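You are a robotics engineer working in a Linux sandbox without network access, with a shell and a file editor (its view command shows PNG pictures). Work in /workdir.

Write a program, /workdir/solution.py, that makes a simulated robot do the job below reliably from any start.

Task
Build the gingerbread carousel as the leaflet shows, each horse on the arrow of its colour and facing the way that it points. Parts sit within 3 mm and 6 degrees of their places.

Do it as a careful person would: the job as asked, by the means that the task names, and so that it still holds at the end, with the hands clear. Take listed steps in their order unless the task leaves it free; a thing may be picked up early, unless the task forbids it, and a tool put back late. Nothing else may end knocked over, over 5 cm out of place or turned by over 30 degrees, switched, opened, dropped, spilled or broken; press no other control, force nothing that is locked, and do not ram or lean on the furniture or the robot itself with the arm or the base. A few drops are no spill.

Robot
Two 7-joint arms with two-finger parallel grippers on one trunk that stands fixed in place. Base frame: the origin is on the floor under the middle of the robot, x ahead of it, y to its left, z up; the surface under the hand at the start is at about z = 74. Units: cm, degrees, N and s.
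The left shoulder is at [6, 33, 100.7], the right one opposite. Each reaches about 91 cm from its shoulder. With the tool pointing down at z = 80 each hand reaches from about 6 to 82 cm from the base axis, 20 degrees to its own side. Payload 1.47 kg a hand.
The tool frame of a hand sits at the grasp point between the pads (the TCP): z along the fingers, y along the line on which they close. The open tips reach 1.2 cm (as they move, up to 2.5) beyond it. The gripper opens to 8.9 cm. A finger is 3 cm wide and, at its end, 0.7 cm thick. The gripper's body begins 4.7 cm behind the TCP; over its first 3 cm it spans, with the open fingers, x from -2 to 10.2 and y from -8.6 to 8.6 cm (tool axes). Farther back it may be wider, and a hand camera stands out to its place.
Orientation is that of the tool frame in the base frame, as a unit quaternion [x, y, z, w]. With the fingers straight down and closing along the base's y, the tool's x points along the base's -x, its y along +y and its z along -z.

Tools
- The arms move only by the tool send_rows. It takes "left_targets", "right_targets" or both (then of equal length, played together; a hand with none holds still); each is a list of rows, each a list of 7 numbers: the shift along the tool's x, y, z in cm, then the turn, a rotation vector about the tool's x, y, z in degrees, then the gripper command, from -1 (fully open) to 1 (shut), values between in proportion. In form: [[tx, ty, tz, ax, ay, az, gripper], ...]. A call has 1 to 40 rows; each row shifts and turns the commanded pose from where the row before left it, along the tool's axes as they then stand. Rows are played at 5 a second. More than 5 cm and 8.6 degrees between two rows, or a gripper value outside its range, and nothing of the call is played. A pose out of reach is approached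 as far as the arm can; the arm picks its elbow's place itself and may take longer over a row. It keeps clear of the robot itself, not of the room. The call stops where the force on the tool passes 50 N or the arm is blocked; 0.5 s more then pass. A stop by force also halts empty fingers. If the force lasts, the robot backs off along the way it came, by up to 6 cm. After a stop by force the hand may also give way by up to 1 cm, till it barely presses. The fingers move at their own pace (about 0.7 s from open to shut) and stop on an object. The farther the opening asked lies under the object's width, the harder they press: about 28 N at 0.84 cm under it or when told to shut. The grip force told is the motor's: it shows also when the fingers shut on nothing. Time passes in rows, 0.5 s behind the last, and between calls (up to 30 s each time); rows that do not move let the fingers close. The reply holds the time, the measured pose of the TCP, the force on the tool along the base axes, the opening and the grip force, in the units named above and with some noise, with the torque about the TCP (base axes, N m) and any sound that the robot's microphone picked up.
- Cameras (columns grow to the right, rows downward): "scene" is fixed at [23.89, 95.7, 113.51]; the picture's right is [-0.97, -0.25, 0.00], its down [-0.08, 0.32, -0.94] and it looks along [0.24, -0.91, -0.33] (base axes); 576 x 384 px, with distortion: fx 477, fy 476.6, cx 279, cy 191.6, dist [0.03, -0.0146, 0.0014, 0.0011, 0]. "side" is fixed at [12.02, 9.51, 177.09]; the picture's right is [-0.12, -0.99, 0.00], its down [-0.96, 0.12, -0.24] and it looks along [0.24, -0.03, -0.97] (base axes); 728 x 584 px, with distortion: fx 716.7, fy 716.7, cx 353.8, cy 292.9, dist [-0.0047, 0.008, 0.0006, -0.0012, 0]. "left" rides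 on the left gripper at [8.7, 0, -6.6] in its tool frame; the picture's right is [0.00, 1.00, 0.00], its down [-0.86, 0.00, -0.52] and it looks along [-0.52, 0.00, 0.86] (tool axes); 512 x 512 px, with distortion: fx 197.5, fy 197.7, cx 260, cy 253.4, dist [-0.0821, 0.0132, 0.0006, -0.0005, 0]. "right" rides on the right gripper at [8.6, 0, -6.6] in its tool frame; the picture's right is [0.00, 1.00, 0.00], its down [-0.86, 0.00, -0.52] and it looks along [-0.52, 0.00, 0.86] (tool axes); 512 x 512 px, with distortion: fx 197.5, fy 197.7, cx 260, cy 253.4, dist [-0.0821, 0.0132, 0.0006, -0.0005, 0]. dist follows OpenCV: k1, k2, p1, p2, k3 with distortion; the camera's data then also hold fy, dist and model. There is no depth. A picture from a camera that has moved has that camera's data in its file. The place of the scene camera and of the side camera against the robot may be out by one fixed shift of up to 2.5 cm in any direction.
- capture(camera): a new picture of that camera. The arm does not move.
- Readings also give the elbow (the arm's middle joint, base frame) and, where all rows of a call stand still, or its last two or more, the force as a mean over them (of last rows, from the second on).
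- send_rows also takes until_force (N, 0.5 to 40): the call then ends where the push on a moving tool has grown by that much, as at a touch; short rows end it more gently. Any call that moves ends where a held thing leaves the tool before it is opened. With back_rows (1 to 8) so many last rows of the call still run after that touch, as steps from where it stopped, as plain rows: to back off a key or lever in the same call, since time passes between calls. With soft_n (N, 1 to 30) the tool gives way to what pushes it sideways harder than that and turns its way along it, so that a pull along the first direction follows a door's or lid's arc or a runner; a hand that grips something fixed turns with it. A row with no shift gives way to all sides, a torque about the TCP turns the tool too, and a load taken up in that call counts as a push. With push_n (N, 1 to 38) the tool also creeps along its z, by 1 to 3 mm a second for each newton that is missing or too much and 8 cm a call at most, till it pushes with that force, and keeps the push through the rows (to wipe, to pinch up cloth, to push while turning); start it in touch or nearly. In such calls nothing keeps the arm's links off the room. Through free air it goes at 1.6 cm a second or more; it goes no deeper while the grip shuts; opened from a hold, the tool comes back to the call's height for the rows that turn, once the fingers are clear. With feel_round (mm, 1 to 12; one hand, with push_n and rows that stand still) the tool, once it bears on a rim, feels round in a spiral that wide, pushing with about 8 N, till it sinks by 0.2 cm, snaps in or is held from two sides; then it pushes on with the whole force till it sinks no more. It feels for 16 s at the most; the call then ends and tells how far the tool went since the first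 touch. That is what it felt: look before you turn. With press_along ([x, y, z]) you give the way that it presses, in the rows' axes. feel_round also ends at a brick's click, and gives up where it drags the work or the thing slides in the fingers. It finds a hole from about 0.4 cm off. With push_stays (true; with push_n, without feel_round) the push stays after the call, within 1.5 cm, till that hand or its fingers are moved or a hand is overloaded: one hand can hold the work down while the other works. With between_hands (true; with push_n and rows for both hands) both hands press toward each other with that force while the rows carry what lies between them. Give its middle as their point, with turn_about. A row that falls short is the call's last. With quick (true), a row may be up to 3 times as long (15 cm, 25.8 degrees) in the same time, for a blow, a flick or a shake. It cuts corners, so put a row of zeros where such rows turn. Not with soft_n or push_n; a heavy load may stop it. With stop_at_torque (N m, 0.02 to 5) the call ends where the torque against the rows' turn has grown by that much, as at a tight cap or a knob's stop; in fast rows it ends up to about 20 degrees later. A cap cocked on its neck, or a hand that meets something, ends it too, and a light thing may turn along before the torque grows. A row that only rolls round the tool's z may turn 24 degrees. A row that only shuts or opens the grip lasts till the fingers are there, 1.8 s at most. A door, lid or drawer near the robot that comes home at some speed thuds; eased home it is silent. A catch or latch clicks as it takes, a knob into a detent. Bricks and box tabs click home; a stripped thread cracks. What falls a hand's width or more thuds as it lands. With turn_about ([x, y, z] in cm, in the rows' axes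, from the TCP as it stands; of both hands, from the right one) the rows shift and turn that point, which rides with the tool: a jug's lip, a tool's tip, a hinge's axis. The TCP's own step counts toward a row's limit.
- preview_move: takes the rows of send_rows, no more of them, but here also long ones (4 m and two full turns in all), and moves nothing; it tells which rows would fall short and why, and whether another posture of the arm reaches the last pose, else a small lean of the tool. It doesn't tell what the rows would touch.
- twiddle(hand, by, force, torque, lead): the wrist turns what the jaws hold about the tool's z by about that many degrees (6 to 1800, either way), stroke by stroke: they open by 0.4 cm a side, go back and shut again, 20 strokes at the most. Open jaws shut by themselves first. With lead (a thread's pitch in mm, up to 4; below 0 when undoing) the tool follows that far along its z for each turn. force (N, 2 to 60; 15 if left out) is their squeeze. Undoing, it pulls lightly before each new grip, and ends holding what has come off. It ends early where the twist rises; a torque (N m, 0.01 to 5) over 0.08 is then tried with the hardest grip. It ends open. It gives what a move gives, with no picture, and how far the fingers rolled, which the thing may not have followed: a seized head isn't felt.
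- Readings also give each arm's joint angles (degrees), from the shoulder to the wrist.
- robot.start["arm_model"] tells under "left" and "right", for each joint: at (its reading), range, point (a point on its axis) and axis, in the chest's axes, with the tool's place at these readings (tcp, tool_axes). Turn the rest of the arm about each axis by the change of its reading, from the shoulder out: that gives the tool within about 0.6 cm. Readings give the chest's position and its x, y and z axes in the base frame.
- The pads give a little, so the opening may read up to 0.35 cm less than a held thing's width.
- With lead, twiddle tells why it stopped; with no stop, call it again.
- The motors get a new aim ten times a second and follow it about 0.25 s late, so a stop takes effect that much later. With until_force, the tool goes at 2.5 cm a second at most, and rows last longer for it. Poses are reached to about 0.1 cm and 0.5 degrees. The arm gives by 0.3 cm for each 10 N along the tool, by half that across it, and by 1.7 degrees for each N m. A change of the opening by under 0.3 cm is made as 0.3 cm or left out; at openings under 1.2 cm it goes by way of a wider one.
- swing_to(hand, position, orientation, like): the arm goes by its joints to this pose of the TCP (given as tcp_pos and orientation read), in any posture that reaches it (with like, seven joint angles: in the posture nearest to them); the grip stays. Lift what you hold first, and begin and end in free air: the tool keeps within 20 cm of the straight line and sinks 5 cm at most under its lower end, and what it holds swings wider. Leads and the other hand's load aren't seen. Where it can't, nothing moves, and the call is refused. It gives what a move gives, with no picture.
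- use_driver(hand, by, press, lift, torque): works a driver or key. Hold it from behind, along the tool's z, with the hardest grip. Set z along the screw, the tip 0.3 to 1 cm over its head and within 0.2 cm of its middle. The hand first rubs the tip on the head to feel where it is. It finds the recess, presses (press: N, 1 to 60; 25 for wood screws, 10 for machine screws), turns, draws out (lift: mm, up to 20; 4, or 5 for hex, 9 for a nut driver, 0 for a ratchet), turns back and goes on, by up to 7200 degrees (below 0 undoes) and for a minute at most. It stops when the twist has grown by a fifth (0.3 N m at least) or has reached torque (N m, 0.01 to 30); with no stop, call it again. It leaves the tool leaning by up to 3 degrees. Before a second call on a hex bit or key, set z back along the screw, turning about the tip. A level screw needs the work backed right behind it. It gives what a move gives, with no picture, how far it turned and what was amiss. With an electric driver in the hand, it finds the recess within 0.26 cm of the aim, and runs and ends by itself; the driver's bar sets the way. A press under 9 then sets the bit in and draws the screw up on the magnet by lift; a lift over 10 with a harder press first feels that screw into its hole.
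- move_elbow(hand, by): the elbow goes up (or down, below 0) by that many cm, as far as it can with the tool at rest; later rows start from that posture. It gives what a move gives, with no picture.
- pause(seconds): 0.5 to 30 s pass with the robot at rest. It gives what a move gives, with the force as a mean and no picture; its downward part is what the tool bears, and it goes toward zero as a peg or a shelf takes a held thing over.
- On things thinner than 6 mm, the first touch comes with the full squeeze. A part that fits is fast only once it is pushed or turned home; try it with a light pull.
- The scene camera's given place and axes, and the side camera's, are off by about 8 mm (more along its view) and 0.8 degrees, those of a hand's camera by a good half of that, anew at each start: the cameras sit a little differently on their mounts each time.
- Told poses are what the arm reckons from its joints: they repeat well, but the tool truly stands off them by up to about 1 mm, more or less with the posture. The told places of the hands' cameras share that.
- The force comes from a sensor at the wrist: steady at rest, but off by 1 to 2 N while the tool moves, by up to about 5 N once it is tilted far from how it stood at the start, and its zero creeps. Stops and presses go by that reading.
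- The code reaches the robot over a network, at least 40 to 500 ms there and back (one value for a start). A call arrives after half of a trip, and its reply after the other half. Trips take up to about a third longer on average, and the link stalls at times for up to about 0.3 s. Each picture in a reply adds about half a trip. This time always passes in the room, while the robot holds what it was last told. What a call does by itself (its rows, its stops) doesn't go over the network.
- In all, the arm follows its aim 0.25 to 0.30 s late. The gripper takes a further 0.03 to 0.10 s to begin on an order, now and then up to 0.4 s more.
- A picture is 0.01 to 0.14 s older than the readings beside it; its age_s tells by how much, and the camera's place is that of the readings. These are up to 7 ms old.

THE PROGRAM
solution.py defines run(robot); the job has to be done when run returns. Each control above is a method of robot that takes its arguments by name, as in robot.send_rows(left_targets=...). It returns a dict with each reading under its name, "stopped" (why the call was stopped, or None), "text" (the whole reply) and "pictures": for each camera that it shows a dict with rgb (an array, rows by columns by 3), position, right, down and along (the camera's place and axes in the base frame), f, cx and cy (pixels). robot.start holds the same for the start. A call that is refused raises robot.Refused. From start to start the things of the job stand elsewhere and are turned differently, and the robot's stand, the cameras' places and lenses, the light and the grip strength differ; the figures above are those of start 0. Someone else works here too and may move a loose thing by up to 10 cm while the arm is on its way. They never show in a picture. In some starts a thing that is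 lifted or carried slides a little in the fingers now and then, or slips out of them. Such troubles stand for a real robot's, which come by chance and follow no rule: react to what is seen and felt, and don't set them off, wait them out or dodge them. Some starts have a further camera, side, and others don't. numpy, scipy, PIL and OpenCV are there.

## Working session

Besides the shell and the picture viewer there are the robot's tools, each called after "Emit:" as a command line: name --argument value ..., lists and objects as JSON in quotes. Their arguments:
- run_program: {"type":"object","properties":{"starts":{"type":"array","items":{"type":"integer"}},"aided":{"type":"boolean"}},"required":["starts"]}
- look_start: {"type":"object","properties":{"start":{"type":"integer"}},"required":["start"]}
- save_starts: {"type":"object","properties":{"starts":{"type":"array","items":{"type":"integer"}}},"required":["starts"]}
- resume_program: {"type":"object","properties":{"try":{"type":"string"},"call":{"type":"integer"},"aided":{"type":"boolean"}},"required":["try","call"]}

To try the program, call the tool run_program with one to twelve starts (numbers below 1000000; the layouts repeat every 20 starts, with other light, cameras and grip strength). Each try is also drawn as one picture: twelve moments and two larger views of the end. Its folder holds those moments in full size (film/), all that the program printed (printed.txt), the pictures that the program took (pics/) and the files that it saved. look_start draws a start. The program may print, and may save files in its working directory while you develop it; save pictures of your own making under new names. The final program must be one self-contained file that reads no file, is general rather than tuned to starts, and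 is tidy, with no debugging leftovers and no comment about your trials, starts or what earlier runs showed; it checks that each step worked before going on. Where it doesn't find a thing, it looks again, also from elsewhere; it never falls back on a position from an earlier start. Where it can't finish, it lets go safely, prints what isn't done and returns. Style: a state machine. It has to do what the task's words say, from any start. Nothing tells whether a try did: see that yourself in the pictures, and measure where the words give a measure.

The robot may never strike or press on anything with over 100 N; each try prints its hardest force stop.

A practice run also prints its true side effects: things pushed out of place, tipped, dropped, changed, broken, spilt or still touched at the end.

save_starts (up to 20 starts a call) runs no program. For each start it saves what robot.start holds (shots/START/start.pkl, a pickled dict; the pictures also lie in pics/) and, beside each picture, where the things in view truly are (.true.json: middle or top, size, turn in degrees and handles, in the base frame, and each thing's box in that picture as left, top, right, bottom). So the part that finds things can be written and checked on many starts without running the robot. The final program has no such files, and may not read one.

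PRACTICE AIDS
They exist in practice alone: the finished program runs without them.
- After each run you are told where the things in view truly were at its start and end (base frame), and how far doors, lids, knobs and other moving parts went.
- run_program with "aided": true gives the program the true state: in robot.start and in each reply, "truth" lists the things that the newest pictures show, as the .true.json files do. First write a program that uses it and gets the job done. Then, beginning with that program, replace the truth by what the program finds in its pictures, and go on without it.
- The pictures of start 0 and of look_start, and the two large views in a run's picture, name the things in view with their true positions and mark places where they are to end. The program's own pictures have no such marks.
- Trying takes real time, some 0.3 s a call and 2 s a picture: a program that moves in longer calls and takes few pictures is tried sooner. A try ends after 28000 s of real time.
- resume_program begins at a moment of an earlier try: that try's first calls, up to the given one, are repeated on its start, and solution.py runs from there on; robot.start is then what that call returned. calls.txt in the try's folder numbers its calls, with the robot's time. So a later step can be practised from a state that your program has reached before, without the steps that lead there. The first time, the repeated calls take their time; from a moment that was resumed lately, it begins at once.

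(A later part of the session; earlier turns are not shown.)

```bash
cd /workdir; cat src/d_motion.py; sed -n 1,330p src/e_job.py
```

```text
# ------------------------------------------------------------------------------------ motion

FULL_OPENING = 8.9
CAMERA = np.array([8.7, 0, -6.6])       # in the tool frame
WRIST = 24.7                            # how far the wrist lies behind the TCP


# A grip: the opening on the way down, the thing's greatest and least width, how much less is asked, and the least force.
Jaws = namedtuple('Jaws', 'clear widest narrowest under force')


class Mishap(Exception):
    """The job can't be finished."""


def lowest_tip(tool, opening):
    """The height of the fingertips' lowest edge."""
    return apply(tool, box((-1.5, 1.5), [0], [finger_reach(opening)]))[:, 2].min()


def corner_grip(place, yaw, lean, jaws):
    """The tool's pose with the fingertips as low as place and the pads beside it; if it leans, their lower corners."""
    tool = pointing_down((0, 0, 0), yaw, lean)
    pad = apply(tool, (np.clip(lean / 30, -1, 1), 0, finger_reach(jaws.widest) - 0.5))
    return shifted(tool, np.subtract(place, (*pad[:2], lowest_tip(tool, jaws.widest))))


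def hand_clearance(tool, opening, points):
    """The least gap between points and the room that the hand sweeps as it comes down to this pose."""
    tip, half, leans = finger_reach(opening), opening / 2, tilt_of(tool) > 1
    blocks = [(-1.55, 1.55, half + 0.75, tip), (-1, 1, half + 1.5, tip - 0.8), (-1.4, 1.4, half + 3.3, tip - 4.2),
              (-1.4, 1.4, 5.8 + 0.32 * opening, tip - 5.3), (-3, 3.5, 5.9, -4.7), (-6, 6, 6, -7.3), (3, 10.6, 2.6, -5.8),
              (-9, 9, 9, -20)]
    points = points[np.linalg.norm(points[:, :2] - apply(tool, (0, 0, -12))[:2], axis=1) < (24 if leans else 13)]
    x, y, z = apply(inverse(tool), np.vstack([points - (0, 0, up) for up in range(0, 14 if leans else 1, 2)])).T
    return min(np.max([back - x, x - front, abs(y) - side, z - low], axis=0).min(initial=9) for back, front, side, low in blocks)


def joint_chain(model, angles):
    """The elbow's place and the tool's pose, in the chest's frame, at these joint angles."""
    axes = unit(np.array(model['axis'], float))
    turns = Rotation.from_rotvec(axes * (np.asarray(angles) - model['at'])[:, None], degrees=True).as_matrix()
    R, shift, joints = np.eye(3), np.zeros(3), []
    for point, joint_turn in zip(np.array(model['point'], float), turns):
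        joints.append(R @ point + shift)
        shift, R = shift + R @ (point - joint_turn @ point), R @ joint_turn
    return joints[3], R @ model['tcp'] + shift, R @ np.array(model['tool_axes']).T


class Arm:
    """One arm with its gripper and camera. readings is shared by both arms."""

    def __init__(self, robot, side, readings):
        self.robot, self.side, self.readings = robot, side, readings
        self.sign = 1 if side == 'left' else -1
        self.model = robot.start['arm_model'][side]
        self.chest = np.array(readings['chest position'], float)
        self.shoulder = pose(self.chest + self.model['point'][1])
        self.asked = FULL_OPENING
        self.forget()

    def forget(self):
        """Goes back to the told poses of the TCP and the camera."""
        self.mount, self.cast = np.eye(4), None
        self.offset, self.eye_offset = np.zeros(3), np.zeros(3)     # what the told places of the TCP and the camera lack
        self.aim = self.tool

    @property
    def tool(self):
        return pose(self.readings[self.side + '_tcp_pos'] + self.offset, Rotation.from_quat(self.readings[self.side + '_orientation']))

    @property
    def opening(self):
        return self.readings[self.side + '_opening']

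    @property
    def squeeze(self):
        return self.readings[self.side + '_grip_force']

    @property
    def force(self):
        return np.array(self.readings[self.side + '_force'])

    def heading(self, T):
        offset = T[:2, 3] - self.shoulder[:2, 3]
        return np.degrees(np.arctan2(offset[1], offset[0]))

    def note(self, reply):
        """Keeps a reply's readings. True if its move ran to the end."""
        self.readings.update(reply)
        if 'heard: crash' in reply['text']:
            raise Mishap('something broke')
        miss = unstep(inverse(self.aim) @ self.tool)
        if reply['stopped'] or np.linalg.norm(miss[:3]) > 0.6 or np.linalg.norm(miss[3:]) > 2.5:
            self.aim = self.tool
            return False
        return True

    def posture(self, goal):
        """Joint angles for the pose, with the elbow up and no farther out than the shoulder."""
        heading = self.heading(goal)
        usual = np.array([-self.sign * heading, 0, 0, 115, 0, 65, -self.sign * np.clip(wrap(heading - yaw_of(goal)), -165, 165)])
        low, high = np.array(self.model['range'], float).T + [[3], [-3]]
        low[0], high[0] = -85, 85

        def errors(angles):
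            elbow, place, axes = joint_chain(self.model, angles)
            twist = Rotation.from_matrix(goal[:3, :3].T @ axes).as_rotvec()
            outward = max(0, self.sign * (elbow[1] - self.model['point'][1][1]) + 3) if self.side == 'right' else 0
            return np.r_[place + self.chest - goal[:3, 3], 30 * twist, 0.002 * (angles - usual)[[0, 2]], 0.15 * outward]

        return least_squares(errors, np.clip(usual, low + 1, high - 1), bounds=(low, high)).x

    def reaches(self, goal):
        """Whether the joints have a posture for the pose, also somewhat higher up."""
        for T in (goal, raised(goal, 12)):
            _, place, axes = joint_chain(self.model, self.posture(T))
            if np.linalg.norm(place + self.chest - T[:3, 3]) > 0.3 or abs(axes - T[:3, :3]).max() > 0.02:
                return False
        return True

    def within_reach(self, T):
        """T, or the nearest place at its height that the wrist reaches."""
        *way, up = apply(T, (0, 0, -WRIST)) - self.shoulder[:3, 3]
        reach, farthest = np.hypot(*way), 7.6 + np.sqrt(max(63 ** 2 - up ** 2, 0))
        return shifted(T, np.array([*way, 0]) * (np.clip(reach, 22, farthest) / reach - 1))

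    def level_way(self, start, goal, pace):
        """Legs from start to goal on which the wrist turns the way that keeps it within its range."""
        first, last = (self.heading(T) + wrap(yaw_of(T) - self.heading(T)) for T in (start, goal))
        middle = pointing_down((start[:3, 3] + goal[:3, 3]) / 2, (first + last) / 2, (pitch_of(start) + pitch_of(goal)) / 2)
        return [(middle, pace), (goal, pace)]

    def swing(self, goal):
        """Goes through free air, by the joints if the robot finds a way."""
        try:
            reply = self.robot.swing_to(hand=self.side, position=(goal[:3, 3] - self.offset).tolist(), like=self.posture(goal).tolist(),
                                        orientation=Rotation.from_matrix(goal[:3, :3]).as_quat().tolist())
        except self.robot.Refused:
            return self.move(*self.level_way(self.aim, goal, 3))
        self.aim = goal
        return self.note(reply)

    def move(self, *legs, **guards):
        """Goes along straight lines and settles; each leg is a (pose, cm per row) pair. True if nothing stopped it."""
        rows, jaws = [], 1 - 2 * self.asked / FULL_OPENING
        for goal, pace in legs:
            start = self.aim
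            shift, twist = goal[:3, 3] - start[:3, 3], unstep(inverse(start) @ goal)[3:]
            count = int(np.ceil(max(np.linalg.norm(shift) / pace, np.linalg.norm(twist) / 8, 1)))
            for k in range(count):
                axes = (start @ step(np.r_[0, 0, 0, twist * k / count]))[:3, :3]
                rows.append([*(axes.T @ shift / count), *(twist / count), jaws])
            self.aim = goal
        return self.send(rows + [[0] * 6 + [jaws]], **guards)

    def send(self, rows, **guards):
        for first in range(0, len(rows), 40):
            reply = self.robot.send_rows(**{self.side + '_targets': np.array(rows[first:first + 40]).tolist()}, **guards)
            if reply['stopped']:
                break
        return self.note(reply)

    def grip(self, *openings):
        """Takes the jaws to these openings, one after the other."""
        self.asked = openings[-1]
        self.send([[0] * 6 + [1 - 2 * opening / FULL_OPENING] for opening in openings])

    def pinch(self, jaws):
        """Shuts lightly on a brittle thing. False if nothing is there.

        The jaws press hard once they are asked for a millimetre less than a rigid thing's width. Short
        of that their force varies from one shutting to the next, so they try till it is enough.
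        """
        width = jaws.widest
        self.grip(width + 0.02)
        for attempt in range(12):
            if self.squeeze >= jaws.force * (1 if attempt < 8 else 0.6):
                return True
            if self.squeeze > 0.6:
                width = max(width, self.opening - 0.03)
            else:
                width = max(jaws.narrowest, min(width, self.opening + 0.01))
            self.grip(width + 0.5, width - jaws.under)
        return False

    def look(self):
        view = View(self.robot.capture(camera=self.side)['pictures'][self.side], self.mount, self.eye_offset, self.cast)
        view.tool, view.open_rows = self.tool, 0.6 * len(view.rgb)
        view.others = [(hand_model(self.opening), view.tool)]
        return view

    def adopt(self, views, mount, shift):
        """Takes on a calibration, and makes the told places of the TCP agree with those of the camera."""
        terms = np.vstack([np.c_[view.tool[:3, :3], np.eye(3)] for view in views] + [np.c_[np.zeros((3, 3)), 0.3 * np.eye(3)]])
        gaps = np.concatenate([view.told[:3, 3] - view.tool[:3, 3] for view in views] + [np.zeros(3)])
        self.mount, self.cast = mount, np.median([view.cast for view in views], axis=0)
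        self.eye_offset, self.offset = shift, shift + np.linalg.lstsq(terms, gaps, rcond=None)[0][3:]
        self.aim = shifted(self.aim, self.offset)

    def lower(self, goal, pace, force):
        """Goes down to goal under a force guard. False if something holds the tool back.

        The guard may also trip in free air, so one stop that leaves no load behind doesn't count.
        """
        unloaded, height = self.force[2], np.inf
        while True:
            arrived = self.move((goal, pace), until_force=force)
            if self.force[2] - unloaded > 0.7 * force:
                return False
            if arrived or self.tool[2, 3] < goal[2, 3] + 0.12:
                return True
            if height - self.tool[2, 3] < 0.15:
                return False
            height = self.tool[2, 3]
# ------------------------------------------------------------------------ the kinds of parts

BASE_HEIGHT = 78.4      # first guess at the base's top; the calibration measures it
BOARD = -3.0            # the board's top, from the base's top
LEANS = -55, 35         # how far a hand may lean with its fingertips on the board


class Kind:
    """What is known of one kind of part. Heights count from its origin, which is at its bottom."""
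    waits = BOARD       # the height of its origin at the start, from the base's top
    racked = 0          # how deep it stands in its rack
    host = None         # the kind that it goes onto, if not the base
    sinks = 1.6         # how far it goes down from the first touch of its seat
    floor = 1.7         # the height of what lies under the fingertips when it is seated
    symmetry = 0        # the turn that leaves it the same; 0 if it is round
    sway = 14           # how far it may pivot between the pads
    soft = False        # whether it gives in the grip
    waist = 0.9         # the height at which it is gripped when it has fallen over
    girth = 0.4         # half its thickness there
    edge_jaws = None    # the grip across its edges there, if it is flat
    foot_jaws = None    # a better grip across its foot, for when it lies flat
    samples = None      # points inside it by their colours, the most telling colour first
    rights = 3          # the tilt from which it rights itself on the board; None if it can't stand there

    def __init__(self, name, model, marks, hold, jaws, mate, **traits):
        self.name, self.model, self.marks, self.jaws = name, model, marks, jaws
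        self.hold = hold                    # the height of the TCP in the grip
        self.mate = mate                    # the radius of what fits its seat
        self.plain = self.fine = model      # for the search, and for close views
        self.__dict__.update(traits)
        self.points = np.vstack([piece.points for piece in model])
        self.height = self.points[:, 2].max()
        self.radius = np.hypot(*self.points[:, :2].T).max()
        self.flat = self.edge_jaws is not None
        self.tips = hold - finger_reach(jaws.widest)
        self.samples = self.samples or {colour: inner_points([piece for piece in self.plain if piece.colour == colour])
                                        for colour in (marks[0][0], 'brown') if any(piece.colour == colour for piece in self.plain)}

    def grip_pose(self, T, yaw, lean):
        """The tool's pose in the grip on a part that stands at T."""
        tool = corner_grip((*T[:2, 3], T[2, 3] + self.tips), yaw, lean, self.jaws)
        return T @ inverse(upright(T[:3, 3], yaw_of(T))) @ tool


def horse_kind(colour):
    return Kind(colour + ' horse', horse_model(colour), [(colour, 4.3, 0, 0.8), (colour, 4.7, 0.8, 0.3)],
                5.6, Jaws(2.0, 0.9, 0.9, 0.085, 2), 1.5,
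                waits=-2.4, racked=1.2, symmetry=360, waist=3.7,
                edge_jaws=Jaws(6.4, 5.15, 4.5, 0.085, 2), foot_jaws=Jaws(6.4, 3.05, 2.7, 0.085, 2))


KINDS = {kind.name: kind for kind in (
    Kind('column', COLUMN, [('wafer', z, 0.8, 0.9) for z in (1, 3, 5, 7)] + [('tan', 9.6, 0.8, 0.9), ('wafer', 0, 3, -0.3)],
         8.8, Jaws(5.0, 3.6, 3.5, 0.085, 2), 1.8, plain=PLAIN_COLUMN, waist=5.2, girth=1.8, rights=10),
    Kind('stick', STICK, [('striped', z, radius, share) for z in range(3, 12) for radius, share in ((0, 0.9), (1.6, -1))],
         10.0, Jaws(2.2, 1.0, 1.0, 0.215, 3), 0.5,
         waits=-1.6, racked=1.6, plain=PLAIN_STICK, fine=STRIPED_STICK, waist=7.5, girth=0.5,
         samples={'rosy': np.linspace((0, 0, 0.3), (0, 0, 11.3), 30)}),
    Kind('roof', ROOF, [('brown', 0.8, 4.5, 0.8), ('brown', 0.8, 7, 0.8), ('white', 0, 11.5, 0.8)],
         3.3, Jaws(5.4, 4.02, 3.95, 0.18, 2.8), 7.8, sinks=2.0, floor=0.85, symmetry=72, soft=True, plain=PLAIN_ROOF, girth=8),
    Kind('gumdrop', GUMDROP, [('green', 0.8, 0.4, 0.9), ('green', 1.6, 0, 0.9)],
         2.75, Jaws(3.5, 2.24, 2.08, 0.085, 1.6), 0.55, host='stick', sinks=1.2, floor=0.1, sway=0, girth=1.1, rights=35),
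    Kind('cone', CONE, [('tan', 1, 1.6, 0.9), ('tan', 3, 0.8, 0.9), ('tan', 5, 0, 0.9)],
         2.5, Jaws(6.5, 5.22, 4.95, 0.085, 2), 2.05, host='roof', floor=0.15, sway=18, waist=1.2, girth=2.3, rights=35),
    Kind('star', STAR, [('yellow', 3.6, 0, 0.9), ('yellow', 3.9, 0.5, 0.6)],
         5.5, Jaws(2.0, 0.8, 0.8, 0.085, 2), 0.26, host='cone', waits=-1.6, racked=1.7, symmetry=180, sway=0,
         waist=4.1, rights=None, edge_jaws=Jaws(4.6, 3.3, 2.7, 0.085, 2)))}
BASE_MARKS = [(colour, 0, 6.4, 0.05) for colour in ARROW_COLOURS] + [('brown', 0, 3.4, 0.8)]


# A grip on a part that lies at pose. back is the hand's lean that stands the part up, or None if it can't lean so far.
Grip = namedtuple('Grip', 'cost arm pose tool jaws back')


class Part:
    """One part. seat is its place in the base's frame, and pose is where it was seen to wait (None: unknown).

    Once it has strayed, last is the place where it was last known to be.
    """

    def __init__(self, kind, seat):
        self.kind, self.seat, self.pose, self.last, self.placed, self.tries = kind, seat, None, None, False, 0


def slack(level, height, tilt=0, yaw=3):
    return level, level, height, tilt, tilt, yaw


def rack_shape(kind, place):
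    """The top of the rack round a part that waits at this place, as a list of (model, pose) pairs."""
    return [([Solid('tan', disc(2.2, -0.5, kind.racked, sides=8))], pose(place))] if kind.racked else []


def recognise(views, kind, place):
    """The best pose of a standing part of this kind near a place, and how sure it is (1 at most)."""
    best, rack = (None, -1), rack_shape(kind, place)
    for yaw in np.arange(0, kind.symmetry or 1, 15 if kind.flat else 6):
        found = best_pose(views, kind.plain, upright(place, yaw), level_changes(0.9, 0.3), rack, margin=2)
        best = max(best, found, key=lambda entry: entry[1])
    if best[1] < 0.3:
        return best[0], 0
    fit = Fit(views, kind.model, best[0], slack(0.3, 0.02), rack)
    return fit.pose, best[1] * fit.support


def recognise_tumbled(clues, kind, place, floor, others):
    """The best fit of a part of this kind near a place, whichever way it lies."""
    views, fits, tried = [clue.view for clue in clues], [], []
    axes = slice(0 if kind.symmetry else 2, 3)
    for T in tumbled_poses(clues, list(kind.samples.values()), place, floor):
        if kind.name == 'stick' and T[2, 2] < 0:
            T = end_for_end(T)
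        if len(tried) < (2 if kind.name == 'stick' else 6) and all(abs(T - U)[:3, axes].max() > 0.4 for U in tried):
            tried.append(T)
            T = with_spin(views, kind, T, others, 0.45)
            fits.append(Fit(views, kind.fine, T, slack(0.4, 0.4, 8, 8), others, T @ pose((0, 0, kind.height / 2)), reaches=(4, 3, 2, 1.5)))
    return max(fits, key=lambda fit: fit.met * fit.support)


def end_for_end(T):
    """The pose in which a stick looks the same with its ends swapped."""
    return T @ pose((0, 0, 11.6)) @ turn('x', 180) @ turn('z', -28)


def with_spin(views, kind, T, others, slide=0):
    """T, spun about its axis and slid along it so that a stick's stripes agree with the views."""
    if kind.fine is kind.model:
        return T
    slides = lattice([0], [0], span(slide, 0.15), [0], [0], [0])
    trials = [best_pose(views, kind.fine, T @ turn('z', yaw), slides, others) for yaw in range(0, 180, 12)]
    return max(trials, key=lambda trial: trial[1])[0]


def nearest_views(views, place, count=3):
    return sorted((view for view in views if view.shows(view.project(place), 25)),
                  key=lambda view: np.linalg.norm(view.eye - place))[:count]


# ----------------------------------------------------------------------------------- the job

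BASE_OUTLINE = np.vstack([disc(10.8, BOARD, -2.5)] + [lathe([(radius, 0)]) for radius in (2.5, 5, 7.5, 9.5)])
LEAFLET = np.array([(14.6 + 0.58 * up, y, up - 4) for up in range(0, 28, 3) for y in range(-18, 25, 3)])
BOARD_PLACES = lattice(np.arange(-17, 9, 2.5), span(40, 2.5), [BOARD])
TABLE_ROOM = lattice(np.arange(-23, 14, 0.5), span(48, 0.5), np.arange(BOARD - 0.8, 15, 0.6))


class Job:
    """The state machine: each state is a method that returns the next one."""

    def __init__(self, robot):
        self.robot, readings = robot, dict(robot.start)
        self.arms = [Arm(robot, 'right', readings), Arm(robot, 'left', readings)]
        self.views = [View(picture) for picture in robot.start['pictures'].values()]
        self.parts, self.racks, self.parked, self.starts = [], [], set(), 0
        self.board = self.base = self.base_model = None     # the base's pose at first and now, and its model
        self.arm = self.part = self.jaws = None             # what is in use
        self.pick_yaw = self.place_yaw = self.lean = None   # the hand's turn at the part and at its seat, and its lean
        self.pick = self.put = None                         # the tool's pose at the grip, and where a fallen part is set down
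        self.grasp = self.seat = None                       # the held part's pose in the tool frame, and its seat as seen
        self.misses, self.aside = 0, None                   # failed tries at this seat, and how far off its middle the next one aims

    def run(self):
        state = self.find_base
        while state:
            try:
                state = state()
            except (Mishap, self.robot.Refused) as reason:
                print('Stopped:', reason)
                state = self.give_up if state not in (self.give_up, self.finish) else None

    # ---- what is where

    def known(self, but=None, base=None):
        """Every part of known place but one, with its pose."""
        base = self.base if base is None else base
        return [(part, base @ part.seat if part.placed else part.pose) for part in self.parts
                if part is not but and (part.placed or part.pose is not None)]

    def shapes(self, but=None, base=None):
        """What may hide a part, as (model, pose) pairs."""
        racks = [shape for kind, place in self.racks for shape in rack_shape(kind, place)]
        return [(part.kind.model, T) for part, T in self.known(but, base)] + racks

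    def obstacles(self, but=None):
        racks = [place + lattice(span(2, 1), span(2.5, 1.25), [kind.racked]) for kind, place in self.racks]
        return np.vstack([apply(self.base, BASE_OUTLINE)] + [apply(T, part.kind.points) for part, T in self.known(but)] + racks)

    def surroundings(self):
        """What the hand has to keep clear of while it works on the present part."""
        return np.vstack([self.obstacles(but=self.part), apply(self.board, LEAFLET)])

    def nearest(self, name):
        """The part of this name whose seat is nearest to that of the present part."""
        return min((part for part in self.parts if part.kind.name == name), key=lambda part: apart(part.seat, self.part.seat))

    def is_vacant(self, T):
        taken = [(self.base, 10.5)] + [(U, 10 if part.kind.name == 'roof' else 1.6) for part, U in self.known()]
        return all(apart(T, U) > radius for U, radius in taken)

    def spot(self, views):
        """Gives every waiting part of unknown place the best place at which the views show one of its kind."""
        wanted = [part for part in self.parts if part.pose is None and part.last is None and not part.placed]
        for kind in sorted(dict.fromkeys(part.kind for part in wanted), key=lambda kind: -kind.radius):
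            places = likely_places(views, kind.marks, self.base[2, 3] + kind.waits, max(2.2, kind.radius))
            found = [recognise(nearest_views(views, place), kind, place) for place in places
                     if nearest_views(views, place) and self.is_vacant(pose(place))]
            found = [T for T, sureness in sorted(found, key=lambda entry: -entry[1]) if sureness > 0.2]
            found = [T for k, T in enumerate(found) if self.is_vacant(T) and all(apart(T, U) > 1.5 for U in found[:k])]
            parts = [part for part in wanted if part.kind is kind]
            for part, T in zip(parts, sorted(found[:len(parts)], key=lambda T: apart(T, self.base))):
                part.pose = T
                if kind.racked and not part.tries:
                    self.racks.append((kind, T[:3, 3]))

    def hunt(self, views, near=None):
        """The present part's pose, however it stands or lies, anywhere or near a place. None if the views don't show it."""
        kind, others = self.part.kind, [(self.base_model[:1], self.base)] + self.shapes(but=self.part)
        clues = {view: Clue(view, list(kind.samples), [(self.base_model, self.base)] + others[1:]) for view in views}
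        room = apply(self.board, TABLE_ROOM)
        room = room if near is None else room[np.linalg.norm(room - near, axis=1) < 4]
        best = None
        for place in blobs(clues.values(), room, max(2 * kind.girth, 1.5)):
            nearest = [clues[view] for view in nearest_views(views, place, 4)]
            if len(nearest) > 1:
                fit = recognise_tumbled(nearest, kind, place, self.board[2, 3] + BOARD - 1.4, others)
                if fit.support > 0.4 and fit.met > max(25, 10 * kind.height) and (best is None or fit.support > best.support):
                    best = fit
            if best and (best.support > 0.6 or best.met > 200):
                break
        return best and best.pose

    def refine(self, view, part):
        """Measures a standing part near where it was seen. None if it isn't there."""
        kind, others = part.kind, self.shapes(but=part)
        fit = Fit([view], kind.model, part.pose, slack(0.3, 0.02), others)
        if fit.support < 0.7:
            T, _ = best_pose([view], kind.model, part.pose, level_changes(0.6, 0.15, span(6, 3) if kind.symmetry else [0]), others)
            fit = max(fit, Fit([view], kind.model, T, slack(0.3, 0.02), others), key=lambda fit: fit.support)
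        return fit.pose if fit.support > 0.4 else None

    def carousel_in(self, view, reaches=(0.45,)):
        """The base's pose as this view shows it, by the roof once that is on. None if it isn't there."""
        roof = self.nearest('roof')
        model, seat = (ROOF, roof.seat) if roof.placed else (self.base_model, np.eye(4))
        others = self.shapes(but=roof if roof.placed else None)
        for reach in reaches:
            T, _ = best_pose([view], model, self.base @ seat, level_changes(reach, 0.15 if reach < 1 else 0.25), others)
            fit = Fit([view], model, T, (0.3, 0.3, 0.15, 0.3, 0.3, 0.7), others)
            if fit.support > 0.5:
                return fit.pose @ inverse(seat)
        return None

    def seat_in(self, view):
        """Where the present part's origin is to end, as this view shows it. None if the carousel isn't there."""
        base = self.carousel_in(view, (0.45, 11))
        if base is None:
            return None
        self.base = upright((*base[:2, 3], self.base[2, 3]), yaw_of(base))
        seat = base @ self.part.seat
        if self.part.kind.host:
            host = self.nearest(self.part.kind.host)
            T = Fit([view], host.kind.model, base @ host.seat, slack(0.15, 0.02, yaw=0.5), self.shapes(host, base)).pose
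            seat = upright((*T[:2, 3], seat[2, 3]), yaw_of(seat))
        return seat

    def is_seated(self, view):
        """Whether the view shows the present part in its seat."""
        part, kind = self.part, self.part.kind
        base = self.base if kind.name == 'roof' else self.carousel_in(view)
        if base is None:
            return False
        others = [(self.base_model[:1], base)] + self.shapes(part, base)
        fit = Fit([view], kind.fine, base @ part.seat, slack(0.1, 0.2, 1, 2), others)
        seat = inverse(base) @ fit.pose
        if (fit.support < 0.5 or apart(seat, part.seat) > 0.27 or not -0.35 < seat[2, 3] - part.seat[2, 3] < 0.25
                or np.linalg.norm(fit.change[3:6]) > 4.5):
            return False
        if kind.name in ('roof', 'cone'):
            part.seat = upright((*seat[:2, 3], part.seat[2, 3]), yaw_of(seat))
        return True

    # ---- getting about

    def free_height(self):
        """The TCP's height from which an empty hand may swing anywhere."""
        return max(self.obstacles()[:, 2].max(), self.base[2, 3] + 10) + 7.5

    def rise(self, arm):
        if arm.aim[2, 3] < self.free_height() - 0.5:
            arm.move((arm.within_reach(at_height(arm.aim, self.free_height())), 3))

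    def park(self, arm):
        if arm not in self.parked:
            self.rise(arm)
            y = arm.sign * max(28 if arm.side == 'right' else 45, arm.sign * self.base[1, 3] + 42)
            arm.swing(pointing_down((35, y, self.base[2, 3] + 30), 0))
            self.parked.add(arm)

    def use(self, arm):
        """Gives the room over the table to one arm."""
        self.park(self.arms[1 - self.arms.index(arm)])
        self.parked.discard(arm)
        self.arm = arm

    def travel(self, goal):
        """Takes the empty hand to goal's place and turn, at a height clear of everything."""
        self.rise(self.arm)
        self.arm.swing(self.arm.within_reach(at_height(goal, max(goal[2, 3], self.free_height()))))

    def overview(self, turn_of_hand):
        """Two pictures of the working arm's side of the table."""
        views = []
        for ahead, aside in ((-13, 18), (-1, 30)):
            self.travel(pointing_down(self.board[:3, 3] + (ahead, self.arm.sign * aside, 24), turn_of_hand))
            views.append(self.arm.look())
        return views

    def views_round(self, place, height):
        """Pictures of a place from three sides, with the TCP at least this high over it and clear of everything."""
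        self.use(min(self.arms, key=lambda arm: abs(apart(pose(place), arm.shoulder) - 45) - 5 * (arm is self.arm)))
        arm, points, views = self.arm, self.surroundings(), []
        for yaw in (-120, 0, 120):
            station = arm.within_reach(pointing_down(place + (0, 0, height), arm.heading(pose(place)) + yaw))
            while hand_clearance(station, arm.opening, points) < 1.5 and station[2, 3] < self.free_height():
                station = arm.within_reach(raised(station, 1.5))
            self.travel(station)
            if arm.aim[2, 3] > station[2, 3] + 0.5:
                arm.move((station, 2))
            views.append(arm.look())
        return views
```

```bash
cd /workdir; sed -n 331,846p src/e_job.py
```

```text
    def cost(self, arm, tool, jaws, points):
        """How awkward a pose of the tool is, by the room round the hand, the wrist's turn and the arm's reach."""
        wrist = tool @ pose((0, 0, -WRIST))
        twist, reach = abs(wrap(yaw_of(tool) - arm.heading(wrist))), apart(wrist, arm.shoulder)
        points = points[points[:, 2] > lowest_tip(tool, jaws.widest) - 0.05]
        return (20 * max(0, 1.0 - hand_clearance(tool, jaws.clear, points)) + twist / 300 + max(0, twist - 150) / 4
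                + max(0, reach - 58) / 3 + max(0, 26 - reach) / 3 + reach / 100 + 0.15 * (arm is not self.arm)
                + 3 * max(0, self.board[1, 3] - 48 - wrist[1, 3]))

    # ---- getting ready

    def find_base(self):
        """Finds the base in the pictures at hand, else in new ones."""
        self.starts += 1
        if self.starts > 4:
            raise Mishap('the base could not be measured')
        for place in likely_places(self.views, BASE_MARKS, BASE_HEIGHT, 8)[:3]:
            misfit, base, colours = min((arrow_ring(view, place) for view in self.views), key=lambda entry: entry[0])
            if misfit < 0.8:
                self.board = self.base = base
                self.base_model, self.parts = base_model(colours), list_parts(colours)
                return self.calibrate_cameras
        return self.look_for_base

    def look_for_base(self):
        self.views, self.parked = [], set()
        for arm in self.arms:
            for y in (8, 32):
                arm.swing(pointing_down((34 + 3 * self.starts, arm.sign * y, BASE_HEIGHT + 30), -arm.sign * 20 * self.starts))
                self.views.append(arm.look())
        return self.find_base

    def calibrate_cameras(self):
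        """Each hand camera sees the base from several sides and heights, which shows how it sits on its mount."""
        overview = []
        for arm in self.arms:
            self.use(arm)
            arm.forget()
            fits, guess = [], self.base
            for station in calibration_stations(arm, self.base):
                self.travel(station)
                if arm.aim[2, 3] > station[2, 3] + 0.1:
                    arm.move((station, 2.5))
                view = arm.look()
                T, _ = best_pose([view], self.base_model, guess, level_changes(3, 0.25, span(3, 3)), margin=2)
                fit = Fit([view], self.base_model, T, (1, 1, 1, 2, 2, 2), reaches=(4, 3, 2, 1.5))
                if fit.support > 0.6:
                    fits.append((view, fit))
                    guess = at_height(self.base, fit.pose[2, 3])
            mount, base, misfit = calibrate(fits, self.base) if len(fits) > 4 else (None, None, np.inf)
            if misfit > 2.5 or (overview and apart(base, self.base) > 0.7):
                self.rise(arm)
                return self.look_for_base
            if not overview:
                self.board = self.base = base
            arm.adopt([view for view, _ in fits], mount, self.base[:3, 3] - base[:3, 3])
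            overview += self.overview(0)
        self.spot(overview)
        return self.choose

    # ---- taking a part

    def plans(self, lean):
        """The ways to take the present part to its seat with this lean: (cost, arm, turn at the part, turn at the seat)."""
        part, kind = self.part, self.part.kind
        seat, points, plans = self.base @ part.seat, self.surroundings(), []

        def cost(arm, T, yaw):
            beside = np.linalg.norm(points[:, :2] - T[:2, 3], axis=1) > kind.mate + 0.5
            return self.cost(arm, kind.grip_pose(T, yaw, lean), kind.jaws, points[beside])

        for arm in self.arms:
            picks = yaw_of(part.pose) + np.arange(0, 360, 180 if kind.flat else kind.symmetry or 15)
            pick_costs = [cost(arm, part.pose, yaw) for yaw in picks]
            if kind.symmetry:
                plans += [(price + cost(arm, seat, yaw + turned), arm, yaw, yaw + turned) for price, yaw in zip(pick_costs, picks)
                          for turned in yaw_of(seat) - yaw_of(part.pose) + np.arange(0, 360, kind.symmetry)]
            else:
                plans += [(min(pick_costs) + cost(arm, seat, yaw), arm, picks[np.argmin(pick_costs)], yaw) for yaw in picks]
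        return plans

    def choose(self):
        """Takes the next part, the arm for it, and the hand's turn at both ends. The hand leans only for want of room."""
        self.part = part = next((part for part in self.parts if not part.placed), None)
        if part is None:
            return self.finish
        if part.pose is None:
            return self.search
        part.tries += 1
        if part.tries > 10:
            raise Mishap(f'the {part.kind.name} could not be taken to its seat')
        if part.pose[2, 2] < np.cos(np.radians(45 if part.kind.name == 'roof' else 22)):
            return self.plan_righting
        best = None
        for lean in (0, 10, 20, 30):
            cost, *plan = min(self.plans(lean), key=lambda plan: plan[0])
            if best is None or cost < best[0] - 2:
                best = cost, *plan, lean
            if best[0] < 12:
                break
        cost, arm, self.pick_yaw, self.place_yaw, self.lean = best
        if cost > 40:
            raise Mishap(f'there is no room to grip the {part.kind.name}')
        self.use(arm)
        self.jaws = part.kind.jaws
        return self.approach

    def approach(self):
        """Measures the part with the camera straight above it, and again with the fingers just over it."""
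        arm, part, kind = self.arm, self.part, self.part.kind
        self.travel(pointing_down(part.pose[:3, 3], self.pick_yaw) @ pose(CAMERA * [-0.8, 0, 0]))
        arm.asked, views, others = self.jaws.clear, [arm.look()], self.shapes(but=part)
        seen = self.refine(views[0], part)
        if seen is None:
            self.miss_part()
            self.spot(views)
            return self.choose
        self.pick_yaw += wrap(yaw_of(seen) - yaw_of(part.pose))
        over = shifted(kind.grip_pose(seen, self.pick_yaw, self.lean), seen[:3, 2] * (kind.height + 3.6 - kind.hold))
        part.pose = seen
        arm.move((at_height(over, max(over[2, 3], self.free_height() - 4)), 2.5), (over, 2))
        views.append(arm.look())
        if Fit(views[1:], kind.model, seen, slack(0.15, 0.02), others).support < 0.4:
            if part.tries > 2:
                self.miss_part()
            return self.choose
        part.pose = Fit(views, kind.fine, with_spin(views[1:], kind, seen, others), slack(0.2, 0.06, yaw=8), others).pose
        self.pick = kind.grip_pose(part.pose, self.pick_yaw, self.lean)
        return self.take

    def miss_part(self):
        """The part isn't as it was seen. If that keeps happening, it may no longer stand upright on its level."""
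        part = self.part
        if part.tries > 2 or part.last is not None:
            part.last = part.pose[:3, 3]
        part.pose = None

    def close_on_part(self):
        """Goes down to the grip and shuts the jaws. False if something is in the way or nothing is there."""
        arm, part = self.arm, self.part
        reached = arm.lower(self.pick, 0.5 if part.last is None else 0.2, 4 if part.last is None else 3)
        if not reached and arm.tool[2, 3] < self.pick[2, 3] + 0.6:
            reached = arm.move((raised(arm.aim, 0.2), 0.2))
        if not (reached and arm.pinch(self.jaws)):
            arm.grip(self.jaws.clear)
            if part.tries > 1:
                self.miss_part()
            return False
        self.grasp = inverse(arm.tool) @ part.pose
        self.grasp[1, 3] -= apply(self.grasp, (0, 0, part.kind.waist))[1]
        part.pose = None
        return True

    def take(self):
        return self.carry if self.close_on_part() else self.choose

    def holds(self):
        return self.arm.squeeze > 0.6

    def over_seat(self, height):
        """The tool's pose that holds the part at this height over the mouth of its seat."""
        tool = pointing_down((0, 0, 0), self.place_yaw, self.lean)
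        mouth = raised(self.base @ self.part.seat, self.part.kind.sinks + height)
        return shifted(tool, (mouth - tool @ self.grasp)[:3, 3])

    def carry(self):
        """Lifts the part and takes it to where the camera sees its seat, with room under it for a slide in the fingers."""
        arm, kind = self.arm, self.part.kind
        start, goal = arm.aim, self.over_seat(2.5)
        if kind.name == 'roof':
            goal = raised(goal @ pose((-12, 0, 0)), 3)
        points, way = self.obstacles(), goal[:2, 3] - start[:2, 3]
        along = np.clip((points[:, :2] - start[:2, 3]) @ way / (way @ way + 0.01), 0, 1)
        aside = np.linalg.norm(points[:, :2] - start[:2, 3] - along[:, None] * way, axis=1)
        hangs = max(kind.hold + 1.5, kind.height + 2 if kind.racked else 0)
        height = max(points[aside < kind.radius + 3.5, 2].max(initial=0) + hangs, goal[2, 3], start[2, 3] + kind.racked + 2,
                     points[aside < 13, 2].max(initial=0) - 1 + min(abs(self.lean), 30) / 8)
        axis = (arm.tool @ self.grasp)[:3, 2]
        drawn = shifted(start, (axis if axis[2] > 0.7 else np.array([0, 0, 1])) * (kind.sinks + 0.4))
        first, last = at_height(drawn, height), at_height(goal, height)
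        arm.move((drawn, 0.5), (first, 2), *arm.level_way(first, last, 2))
        if self.holds():
            arm.lower(goal, 0.5, 3)
        self.misses, self.aside = 0, np.zeros(2)
        return self.line_up

    # ---- seating a part

    def measure_grasp(self, view, others=()):
        """Measures how the part sits in the fingers: it may have slid along its axis or pivoted between the pads."""
        kind = self.part.kind
        squeezed = view.tool @ np.diag([1, self.arm.opening / kind.jaws.widest if kind.soft else 1, 1, 1])
        pivot = view.tool @ pose((0, 0, 1.2)) @ turn('y', np.degrees(np.arctan2(-self.grasp[0, 2], -self.grasp[2, 2])))
        guess, sway = squeezed @ self.grasp, kind.sway if self.jaws is kind.jaws else 14

        def fit_near(T, sideways):
            return Fit([view], kind.fine, T, (sideways, 0.05, 0.3, 0.4, 2 if sway else 0.5, 1.5), others, pivot)

        def search(slide, aside, pitch):
            changes = lattice(span(aside, 0.1), [0], span(0.5, 0.1), [0], span(sway, pitch), [0])
            return best_pose([view], kind.fine, shifted(guess, slide * pivot[:3, 2]), changes, others, pivot)

        slides = np.arange(-0.5 if self.part.last is None else -1.5, min(kind.height - kind.tips, 4.2), 1.0)
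        trials = sorted((search(slide, 0, 1) for slide in slides), key=lambda trial: -trial[1])
        moved = max((fit_near(T, 0.06) for T, _ in trials[:2]), key=lambda fit: fit.met)
        kept = Fit([view], kind.fine, guess, (0.05, 0.05, 0.04, 0.4, 0.5, 1.5), others, pivot)
        fit = moved if moved.met > 1.08 * kept.met + 3 else kept
        if fit.support < 0.45:
            moved = fit_near(max((search(slide, 1.5, 3) for slide in slides), key=lambda trial: trial[1])[0], 0.3)
            fit = moved if moved.support > 0.5 else fit
        grasp = inverse(squeezed) @ fit.pose
        self.grasp = pose(grasp[:3, 3], Rotation.from_matrix(grasp[:3, :3]))
        view.others.append((kind.model, fit.pose))
        return fit.support

    def still_held(self, view):
        """Whether the part is in the fingers, by their force or else by the view."""
        before = self.grasp
        support = self.measure_grasp(view)
        return self.holds() or (support > 0.5 and np.linalg.norm((self.grasp - before)[:3, 3]) < 0.7)

    def line_up(self):
        """Measures the held part and its seat in one picture."""
        arm = self.arm
        view = arm.look()
        if not self.still_held(view):
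            return self.lost
        self.seat = self.seat_in(view)
        if self.seat is None:
            self.misses += 1
            if self.misses > 3:
                raise Mishap('the carousel was not found')
            arm.move((arm.within_reach(raised(arm.aim, 3)), 1.5))
            return self.line_up
        if apart(self.entry(), arm.aim) > 1 or self.miss()[2] < 1:
            height = arm.aim[2, 3] + max(0, 1.5 - self.miss()[2])
            arm.move((at_height(arm.aim, height), 0.5), (at_height(self.entry(), height), 1.5))
        self.misses = 0
        return self.enter

    def entry(self):
        """The tool's pose that holds the part upright at the mouth of its seat."""
        kind, yaw = self.part.kind, yaw_of(self.arm.tool @ self.grasp)
        if kind.symmetry:
            yaw += (yaw_of(self.seat) - yaw + kind.symmetry / 2) % kind.symmetry - kind.symmetry / 2
        return upright(self.seat[:3, 3] + (0, 0, kind.sinks), yaw) @ inverse(self.grasp)

    def miss(self):
        """Where the held part's origin is, from the middle of its seat's mouth."""
        return (self.arm.tool @ self.grasp)[:3, 3] - self.seat[:3, 3] - (0, 0, self.part.kind.sinks)

    def enter(self):
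        """Lowers the part a little way into its seat, and looks whether the rim has held it back or tipped it."""
        arm, kind = self.arm, self.part.kind
        target = np.append(self.aside, 0.3)
        start = shifted(self.entry(), target)
        if self.misses:
            arm.move((raised(start, 0.9), 0.5))
        free = arm.lower(raised(start, 0.2), 0.35, 2.5)
        for gain in (0.8, 0.8, 0.5, 0.3):
            free = free and arm.lower(shifted(arm.aim, (target - self.miss()) * [gain, gain, 1]), 0.12, 2.5)
            if np.linalg.norm((target - self.miss())[:2]) < 0.055:
                break
        free = free and arm.lower(raised(arm.aim, -0.6 - self.miss()[2]), 0.07, 2.5)
        seen = self.measure_grasp(arm.look(), [(self.base_model[:1], self.base)] + self.shapes()) > 0.45
        tilt = tilt_of(arm.tool @ self.grasp)
        if seen and free and tilt < 6.5 and self.miss()[2] + kind.mate * np.sin(np.radians(tilt)) < -0.28:
            return self.sink
        if seen and self.miss()[2] < 0.3 - kind.sinks:
            return self.release
        return self.back_out

    def back_out(self):
        """Lifts the part off the rim. The next try aims toward the side that was held up, or else a little further round."""
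        arm, axis = self.arm, (self.arm.tool @ self.grasp)[:3, 2]
        self.misses += 1
        if self.misses > 12:
            raise Mishap(f'the {self.part.kind.name} would not go into its seat')
        if np.linalg.norm(axis[:2]) > 0.08:
            self.aside = 0.5 * self.aside - 0.08 * unit(axis[:2])
        else:
            self.aside = apply(turn('z', 137.5 * self.misses), (0.11 + 0.012 * self.misses, 0, 0))[:2]
        arm.move((raised(arm.aim, 1.2 - min(0, self.miss()[2])), 0.5))
        return self.enter if self.holds() or self.still_held(arm.look()) else self.lost

    def sink(self):
        arm, kind = self.arm, self.part.kind
        room = lowest_tip(arm.tool, arm.opening) - self.seat[2, 3] - kind.floor - 0.1
        arm.lower(raised(arm.aim, -min(self.miss()[2] + kind.sinks - 0.05, room)), 0.1, 2.5)
        return self.release

    def let_go(self):
        """Opens the jaws and lifts them off the part."""
        arm, part = self.arm, self.part
        T = arm.tool @ self.grasp
        if not part.kind.symmetry:
            part.seat = upright(part.seat[:3, 3], yaw_of(T) - yaw_of(self.base))
        arm.grip(self.jaws.clear)
        arm.move((at_height(arm.aim, max(apply(T, part.kind.points)[:, 2].max() + 4, arm.aim[2, 3] + 2)), 1.2))
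        self.grasp = None
        return T

    def release(self):
        self.let_go()
        self.part.placed = True
        return self.check

    def check(self):
        part = self.part
        if self.is_seated(self.arm.look()):
            return self.choose
        part.placed, part.last = False, (self.base @ part.seat)[:3, 3]
        return self.search

    # ---- a part that has strayed

    def lost(self):
        print(f'The {self.part.kind.name} has left the fingers.')
        self.part.last = self.let_go()[:3, 3]
        return self.search

    def search(self):
        """Looks for the part round the place where it last was, and then all over the table."""
        part, views = self.part, []
        if part.last is not None:
            below = np.append(part.last[:2], self.base[2, 3])
            views = self.views_round(below, self.free_height() - below[2])
            if apart(pose(below), self.base @ part.seat) < 4 and sum(map(self.is_seated, views)) > 1:
                part.placed = True
                return self.choose
            part.pose = self.hunt(views)
        for turn_of_hand in (0, 90, -90):
            for arm in sorted(self.arms, key=lambda arm: arm is not self.arm):
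                if part.pose is None:
                    self.use(arm)
                    views += self.overview(turn_of_hand)
                    self.spot(views[-2:])
                    if part.pose is not None:
                        return self.choose
            if part.pose is None:
                part.pose = self.hunt(views)
            if part.pose is not None:
                return self.inspect
        raise Mishap(f'the {part.kind.name} was not found')

    def inspect(self):
        """Measures a strayed part from close by."""
        part, kind = self.part, self.part.kind
        points = apply(part.pose, kind.points)
        part.last = middle = (points.min(0) + points.max(0)) / 2
        views = self.views_round(middle, points[:, 2].max() - middle[2] + 6)
        T = self.hunt(views, middle)
        if T is None:
            part.pose, part.tries = None, part.tries + 2
            if part.tries > 10:
                raise Mishap(f'the {kind.name} could not be measured')
            return self.search
        others = [(self.base_model[:1], self.base)] + self.shapes(but=part)
        middle = pose((0, 0, kind.height / 2))
        T = Fit(views, kind.fine, with_spin(views, kind, T, others), slack(0.2, 0.2, 3, 8), others, T @ middle).pose
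        part.pose = levelled(T @ middle, (1, 2) if kind.flat else (2,)) @ inverse(middle)
        return self.choose

    def fallen_grips(self, T, points):
        """The grips on the present part as it lies at T, cheapest first."""
        kind, grips = self.part.kind, []
        by_edges = kind.flat and abs(T[2, 0]) < abs(T[2, 1])
        ahead = unit(np.cross(T[:3, 0 if by_edges else 1], (0, 0, 1)) if kind.flat else T[:3, 2] * [1, 1, 0])
        ahead *= np.sign(ahead @ T[:3, 2])
        tilt = np.degrees(np.arctan2(ahead @ T[:3, 2], T[2, 2]))
        waist, jaws = kind.waist, kind.edge_jaws if by_edges else kind.jaws
        if by_edges and kind.foot_jaws and tilt > 70:
            waist, jaws = 0.7, kind.foot_jaws
        corner = apply(T, (0, 0, waist)) - (0, 0, min(kind.girth - 0.12 + 0.8 * abs(T[2, 2]), 1.1))
        for side in (1, -1):
            for lean in (-55, -35, -20, 0, 20, 35):
                tool = corner_grip(corner, np.degrees(np.arctan2(*(side * ahead)[1::-1])), lean, jaws)
                back = np.clip(lean - side * tilt, *LEANS)
                back = back if abs(lean - side * tilt - back) <= (kind.rights or 3) else None
                extra = abs(lean) / 60 + (8 if back is None else abs(back) / 60)
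                grips += [Grip(self.cost(arm, tool, jaws, points) + extra, arm, T, tool, jaws, back) for arm in self.arms]
        return sorted(grips, key=lambda grip: grip.cost)

    def resting(self, tool, grasp, place):
        """The tool, shifted so that the part in it comes to rest over a place on the board."""
        points = apply(tool @ grasp, self.part.kind.points)
        lowest = min(points[:, 2].min(), lowest_tip(tool, 1) - 0.12)
        return shifted(tool, place - (*(points.min(0) + points.max(0))[:2] / 2, lowest))

    def set_downs(self, grip, points):
        """Where a grip on a fallen part may set it down, upright or else lying better: (cost, tool's pose)."""
        _, arm, T, tool, jaws, back = grip
        kind, grasp, options = self.part.kind, inverse(tool) @ T, []
        if back is not None and kind.rights is None:
            seats = [self.base @ self.part.seat @ turn('z', yaw) @ inverse(grasp) for yaw in (0, 180)]
            return [(self.cost(arm, seat, jaws, points), seat) for seat in seats]
        places, things = apply(self.board, BOARD_PLACES), self.obstacles(but=self.part)
        room = np.array([np.min(np.linalg.norm(things[:, :2] - place[:2], axis=1) - 0.3 * np.minimum(things[:, 2] - place[2], 13))
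                         for place in places])
        reach = np.linalg.norm(places[:, :2] - arm.shoulder[:2, 3], axis=1)
        worth = np.minimum(room, 5) - np.maximum(abs(reach - 45) - 8, 0) / 5 - np.linalg.norm(places - tool[:3, 3], axis=1) / 40
        for _ in range(5):
            place = places[worth.argmax()]
            worth[np.linalg.norm(places - place, axis=1) < 6] = -np.inf
            for yaw in range(0, 360, 30):
                put = self.resting(pointing_down(place, yaw, pitch_of(tool) if back is None else back), grasp, place)
                lying = apply(put @ grasp, np.linspace((0, 0, 0), (0, 0, kind.height), 5))
                gap = np.linalg.norm(things[:, None, :2] - lying[:, :2], axis=2).min() - kind.radius
                cost = self.cost(arm, put, jaws, points) + 8 * max(0, 2 - gap)
                if back is None:
                    cost += 2 * self.fallen_grips(put @ grasp, points)[0].cost if cost < 15 else 20
                options.append((cost, put))
        return options

    def plan_righting(self):
        """Chooses a grip on a fallen part and the place to set it down."""
        part, points, best, least = self.part, self.surroundings(), None, 55
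        grips = self.fallen_grips(part.pose, points)
        if part.kind.name == 'stick' and tilt_of(part.pose) > 70:
            grips = sorted(grips + self.fallen_grips(end_for_end(part.pose), points), key=lambda grip: grip.cost)
        for grip in [grip for grip in grips if grip.cost < 32 and grip.arm.reaches(grip.tool)][:5]:
            if grip.cost < least:
                options = sorted(self.set_downs(grip, points), key=lambda option: option[0])
                cost, put = next((option for option in options[:6] if grip.arm.reaches(option[1])), (np.inf, None))
                if grip.cost + cost < least:
                    best, least, self.put = grip, grip.cost + cost, put
        if best is None or part.kind.name == 'roof':
            raise Mishap(f'the {part.kind.name} lies where it cannot be picked up')
        _, arm, part.pose, self.pick, self.jaws, self.lean = best
        self.use(arm)
        return self.pick_up

    def pick_up(self):
        arm, part, kind = self.arm, self.part, self.part.kind
        self.travel(self.pick)
        arm.asked = self.jaws.clear
        over = raised(self.pick, apply(part.pose, kind.points)[:, 2].max() + 0.8 - lowest_tip(self.pick, arm.asked))
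        arm.move((at_height(over, max(over[2, 3], self.free_height() - 4)), 2.5), (over, 1.5))
        part.last = self.pick[:3, 3]
        if not self.close_on_part():
            part.pose = None
            return self.search
        arm.move((raised(arm.aim, 1), 0.3), (raised(arm.aim, 3), 1))
        if not self.holds():
            return self.lost
        view = arm.look()
        fit = Fit([view], kind.fine, view.tool @ self.grasp, (0.1, 0.1, 0.1, 3, 2, 3), pivot=view.tool @ pose((0, 0, 2)))
        if fit.support > 0.5:
            self.grasp = inverse(view.tool) @ fit.pose
        self.place_yaw = yaw_of(self.put)
        return self.carry if self.lean is not None and kind.rights is None else self.set_down

    def set_down(self):
        """Turns the part that was picked up and puts it on a free place of the board."""
        arm, part, kind = self.arm, self.part, self.part.kind
        height = self.free_height() + max(0, kind.waist - 2)
        arm.move((arm.within_reach(at_height(arm.aim, height)), 2))
        arm.swing(arm.within_reach(at_height(self.put, height)))
        arm.move((at_height(self.put, height - 4), 2), (raised(self.put, 3), 1.5))
        if not self.holds():
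            return self.lost
        self.measure_grasp(arm.look())
        T = arm.tool @ self.grasp
        tool = levelled(T, (2,), 12) @ inverse(self.grasp) if self.lean is not None else arm.aim
        put = self.resting(tool, self.grasp, np.append(apply(T, kind.points).mean(0)[:2], self.board[2, 3] + BOARD))
        arm.move((raised(put, 1), 0.7))
        arm.lower(put, 0.1, 2.5)
        T = self.let_go()
        part.last = T[:3, 3]
        if self.lean is None:
            part.pose = T
            return self.inspect
        part.pose = upright((*T[:2, 3], self.board[2, 3] + BOARD), yaw_of(T))
        return self.choose

    # ---- the end

    def finish(self):
        for arm in self.arms:
            self.park(arm)

    def give_up(self):
        """Lays a held part down where it was taken, and takes the hands away."""
        print('Not done:', ', '.join(part.kind.name for part in self.parts if not part.placed) or 'the carousel')
        arm = self.arm
        if self.grasp is not None:
            first, last = (at_height(T, self.free_height() + self.part.kind.hold - 3) for T in (arm.aim, self.pick))
            arm.move((raised(arm.aim, 2), 0.5), (first, 2), *arm.level_way(first, last, 2))
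            arm.lower(self.pick, 0.4, 3)
            self.let_go()
        return self.finish if self.base is not None else None


def list_parts(colours):
    """The parts in the leaflet's order."""
    seats = [(horse_kind(colour), raised(slot, -1.6)) for colour, slot in zip(colours, SLOTS)]
    seats += [(KINDS['column'], pose((0, 0, -1.6)))] + [(KINDS['stick'], raised(HOLES[k], -1.6)) for k in (1, 2, 0, 3, 4)]
    seats += [(KINDS['roof'], pose((0, 0, 8.0)))] + [(KINDS['gumdrop'], raised(hole, 8.85)) for hole in HOLES]
    seats += [(KINDS['cone'], pose((0, 0, 8.85))), (KINDS['star'], upright((0, 0, 12.85), 90))]
    return [Part(kind, seat) for kind, seat in seats]


def calibration_stations(arm, base):
    """Poses of the tool from which its camera sees the base from different sides and distances."""
    inward, heading, stations = unit((arm.shoulder - base)[:3, 3] * [1, 1, 0]), arm.heading(base), []
    for yaw, pitch, roll, back, height in ((120, 0, 0, 6, 26.6), (50, 0, 25, 6, 26.6), (0, -12, 0, 12, 29.6),
                                           (-50, 0, -25, 6, 26.6), (-160, 25, 0, 0, 26.6)):
        tool = pointing_down((0, 0, 0), heading + arm.sign * yaw, pitch, -arm.sign * roll)
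        sight = apply(tool, (-0.25, 0, 0.97))
        stations.append(shifted(tool, base[:3, 3] + sight * height / sight[2] - apply(tool, CAMERA) + back * inward))
    return stations + [pointing_down(base[:3, 3] + (0, 0, 8), heading + arm.sign * yaw) @ pose((-2, 0, 0)) for yaw in (-110, 50)]


def run(robot):
    Job(robot).run()
```

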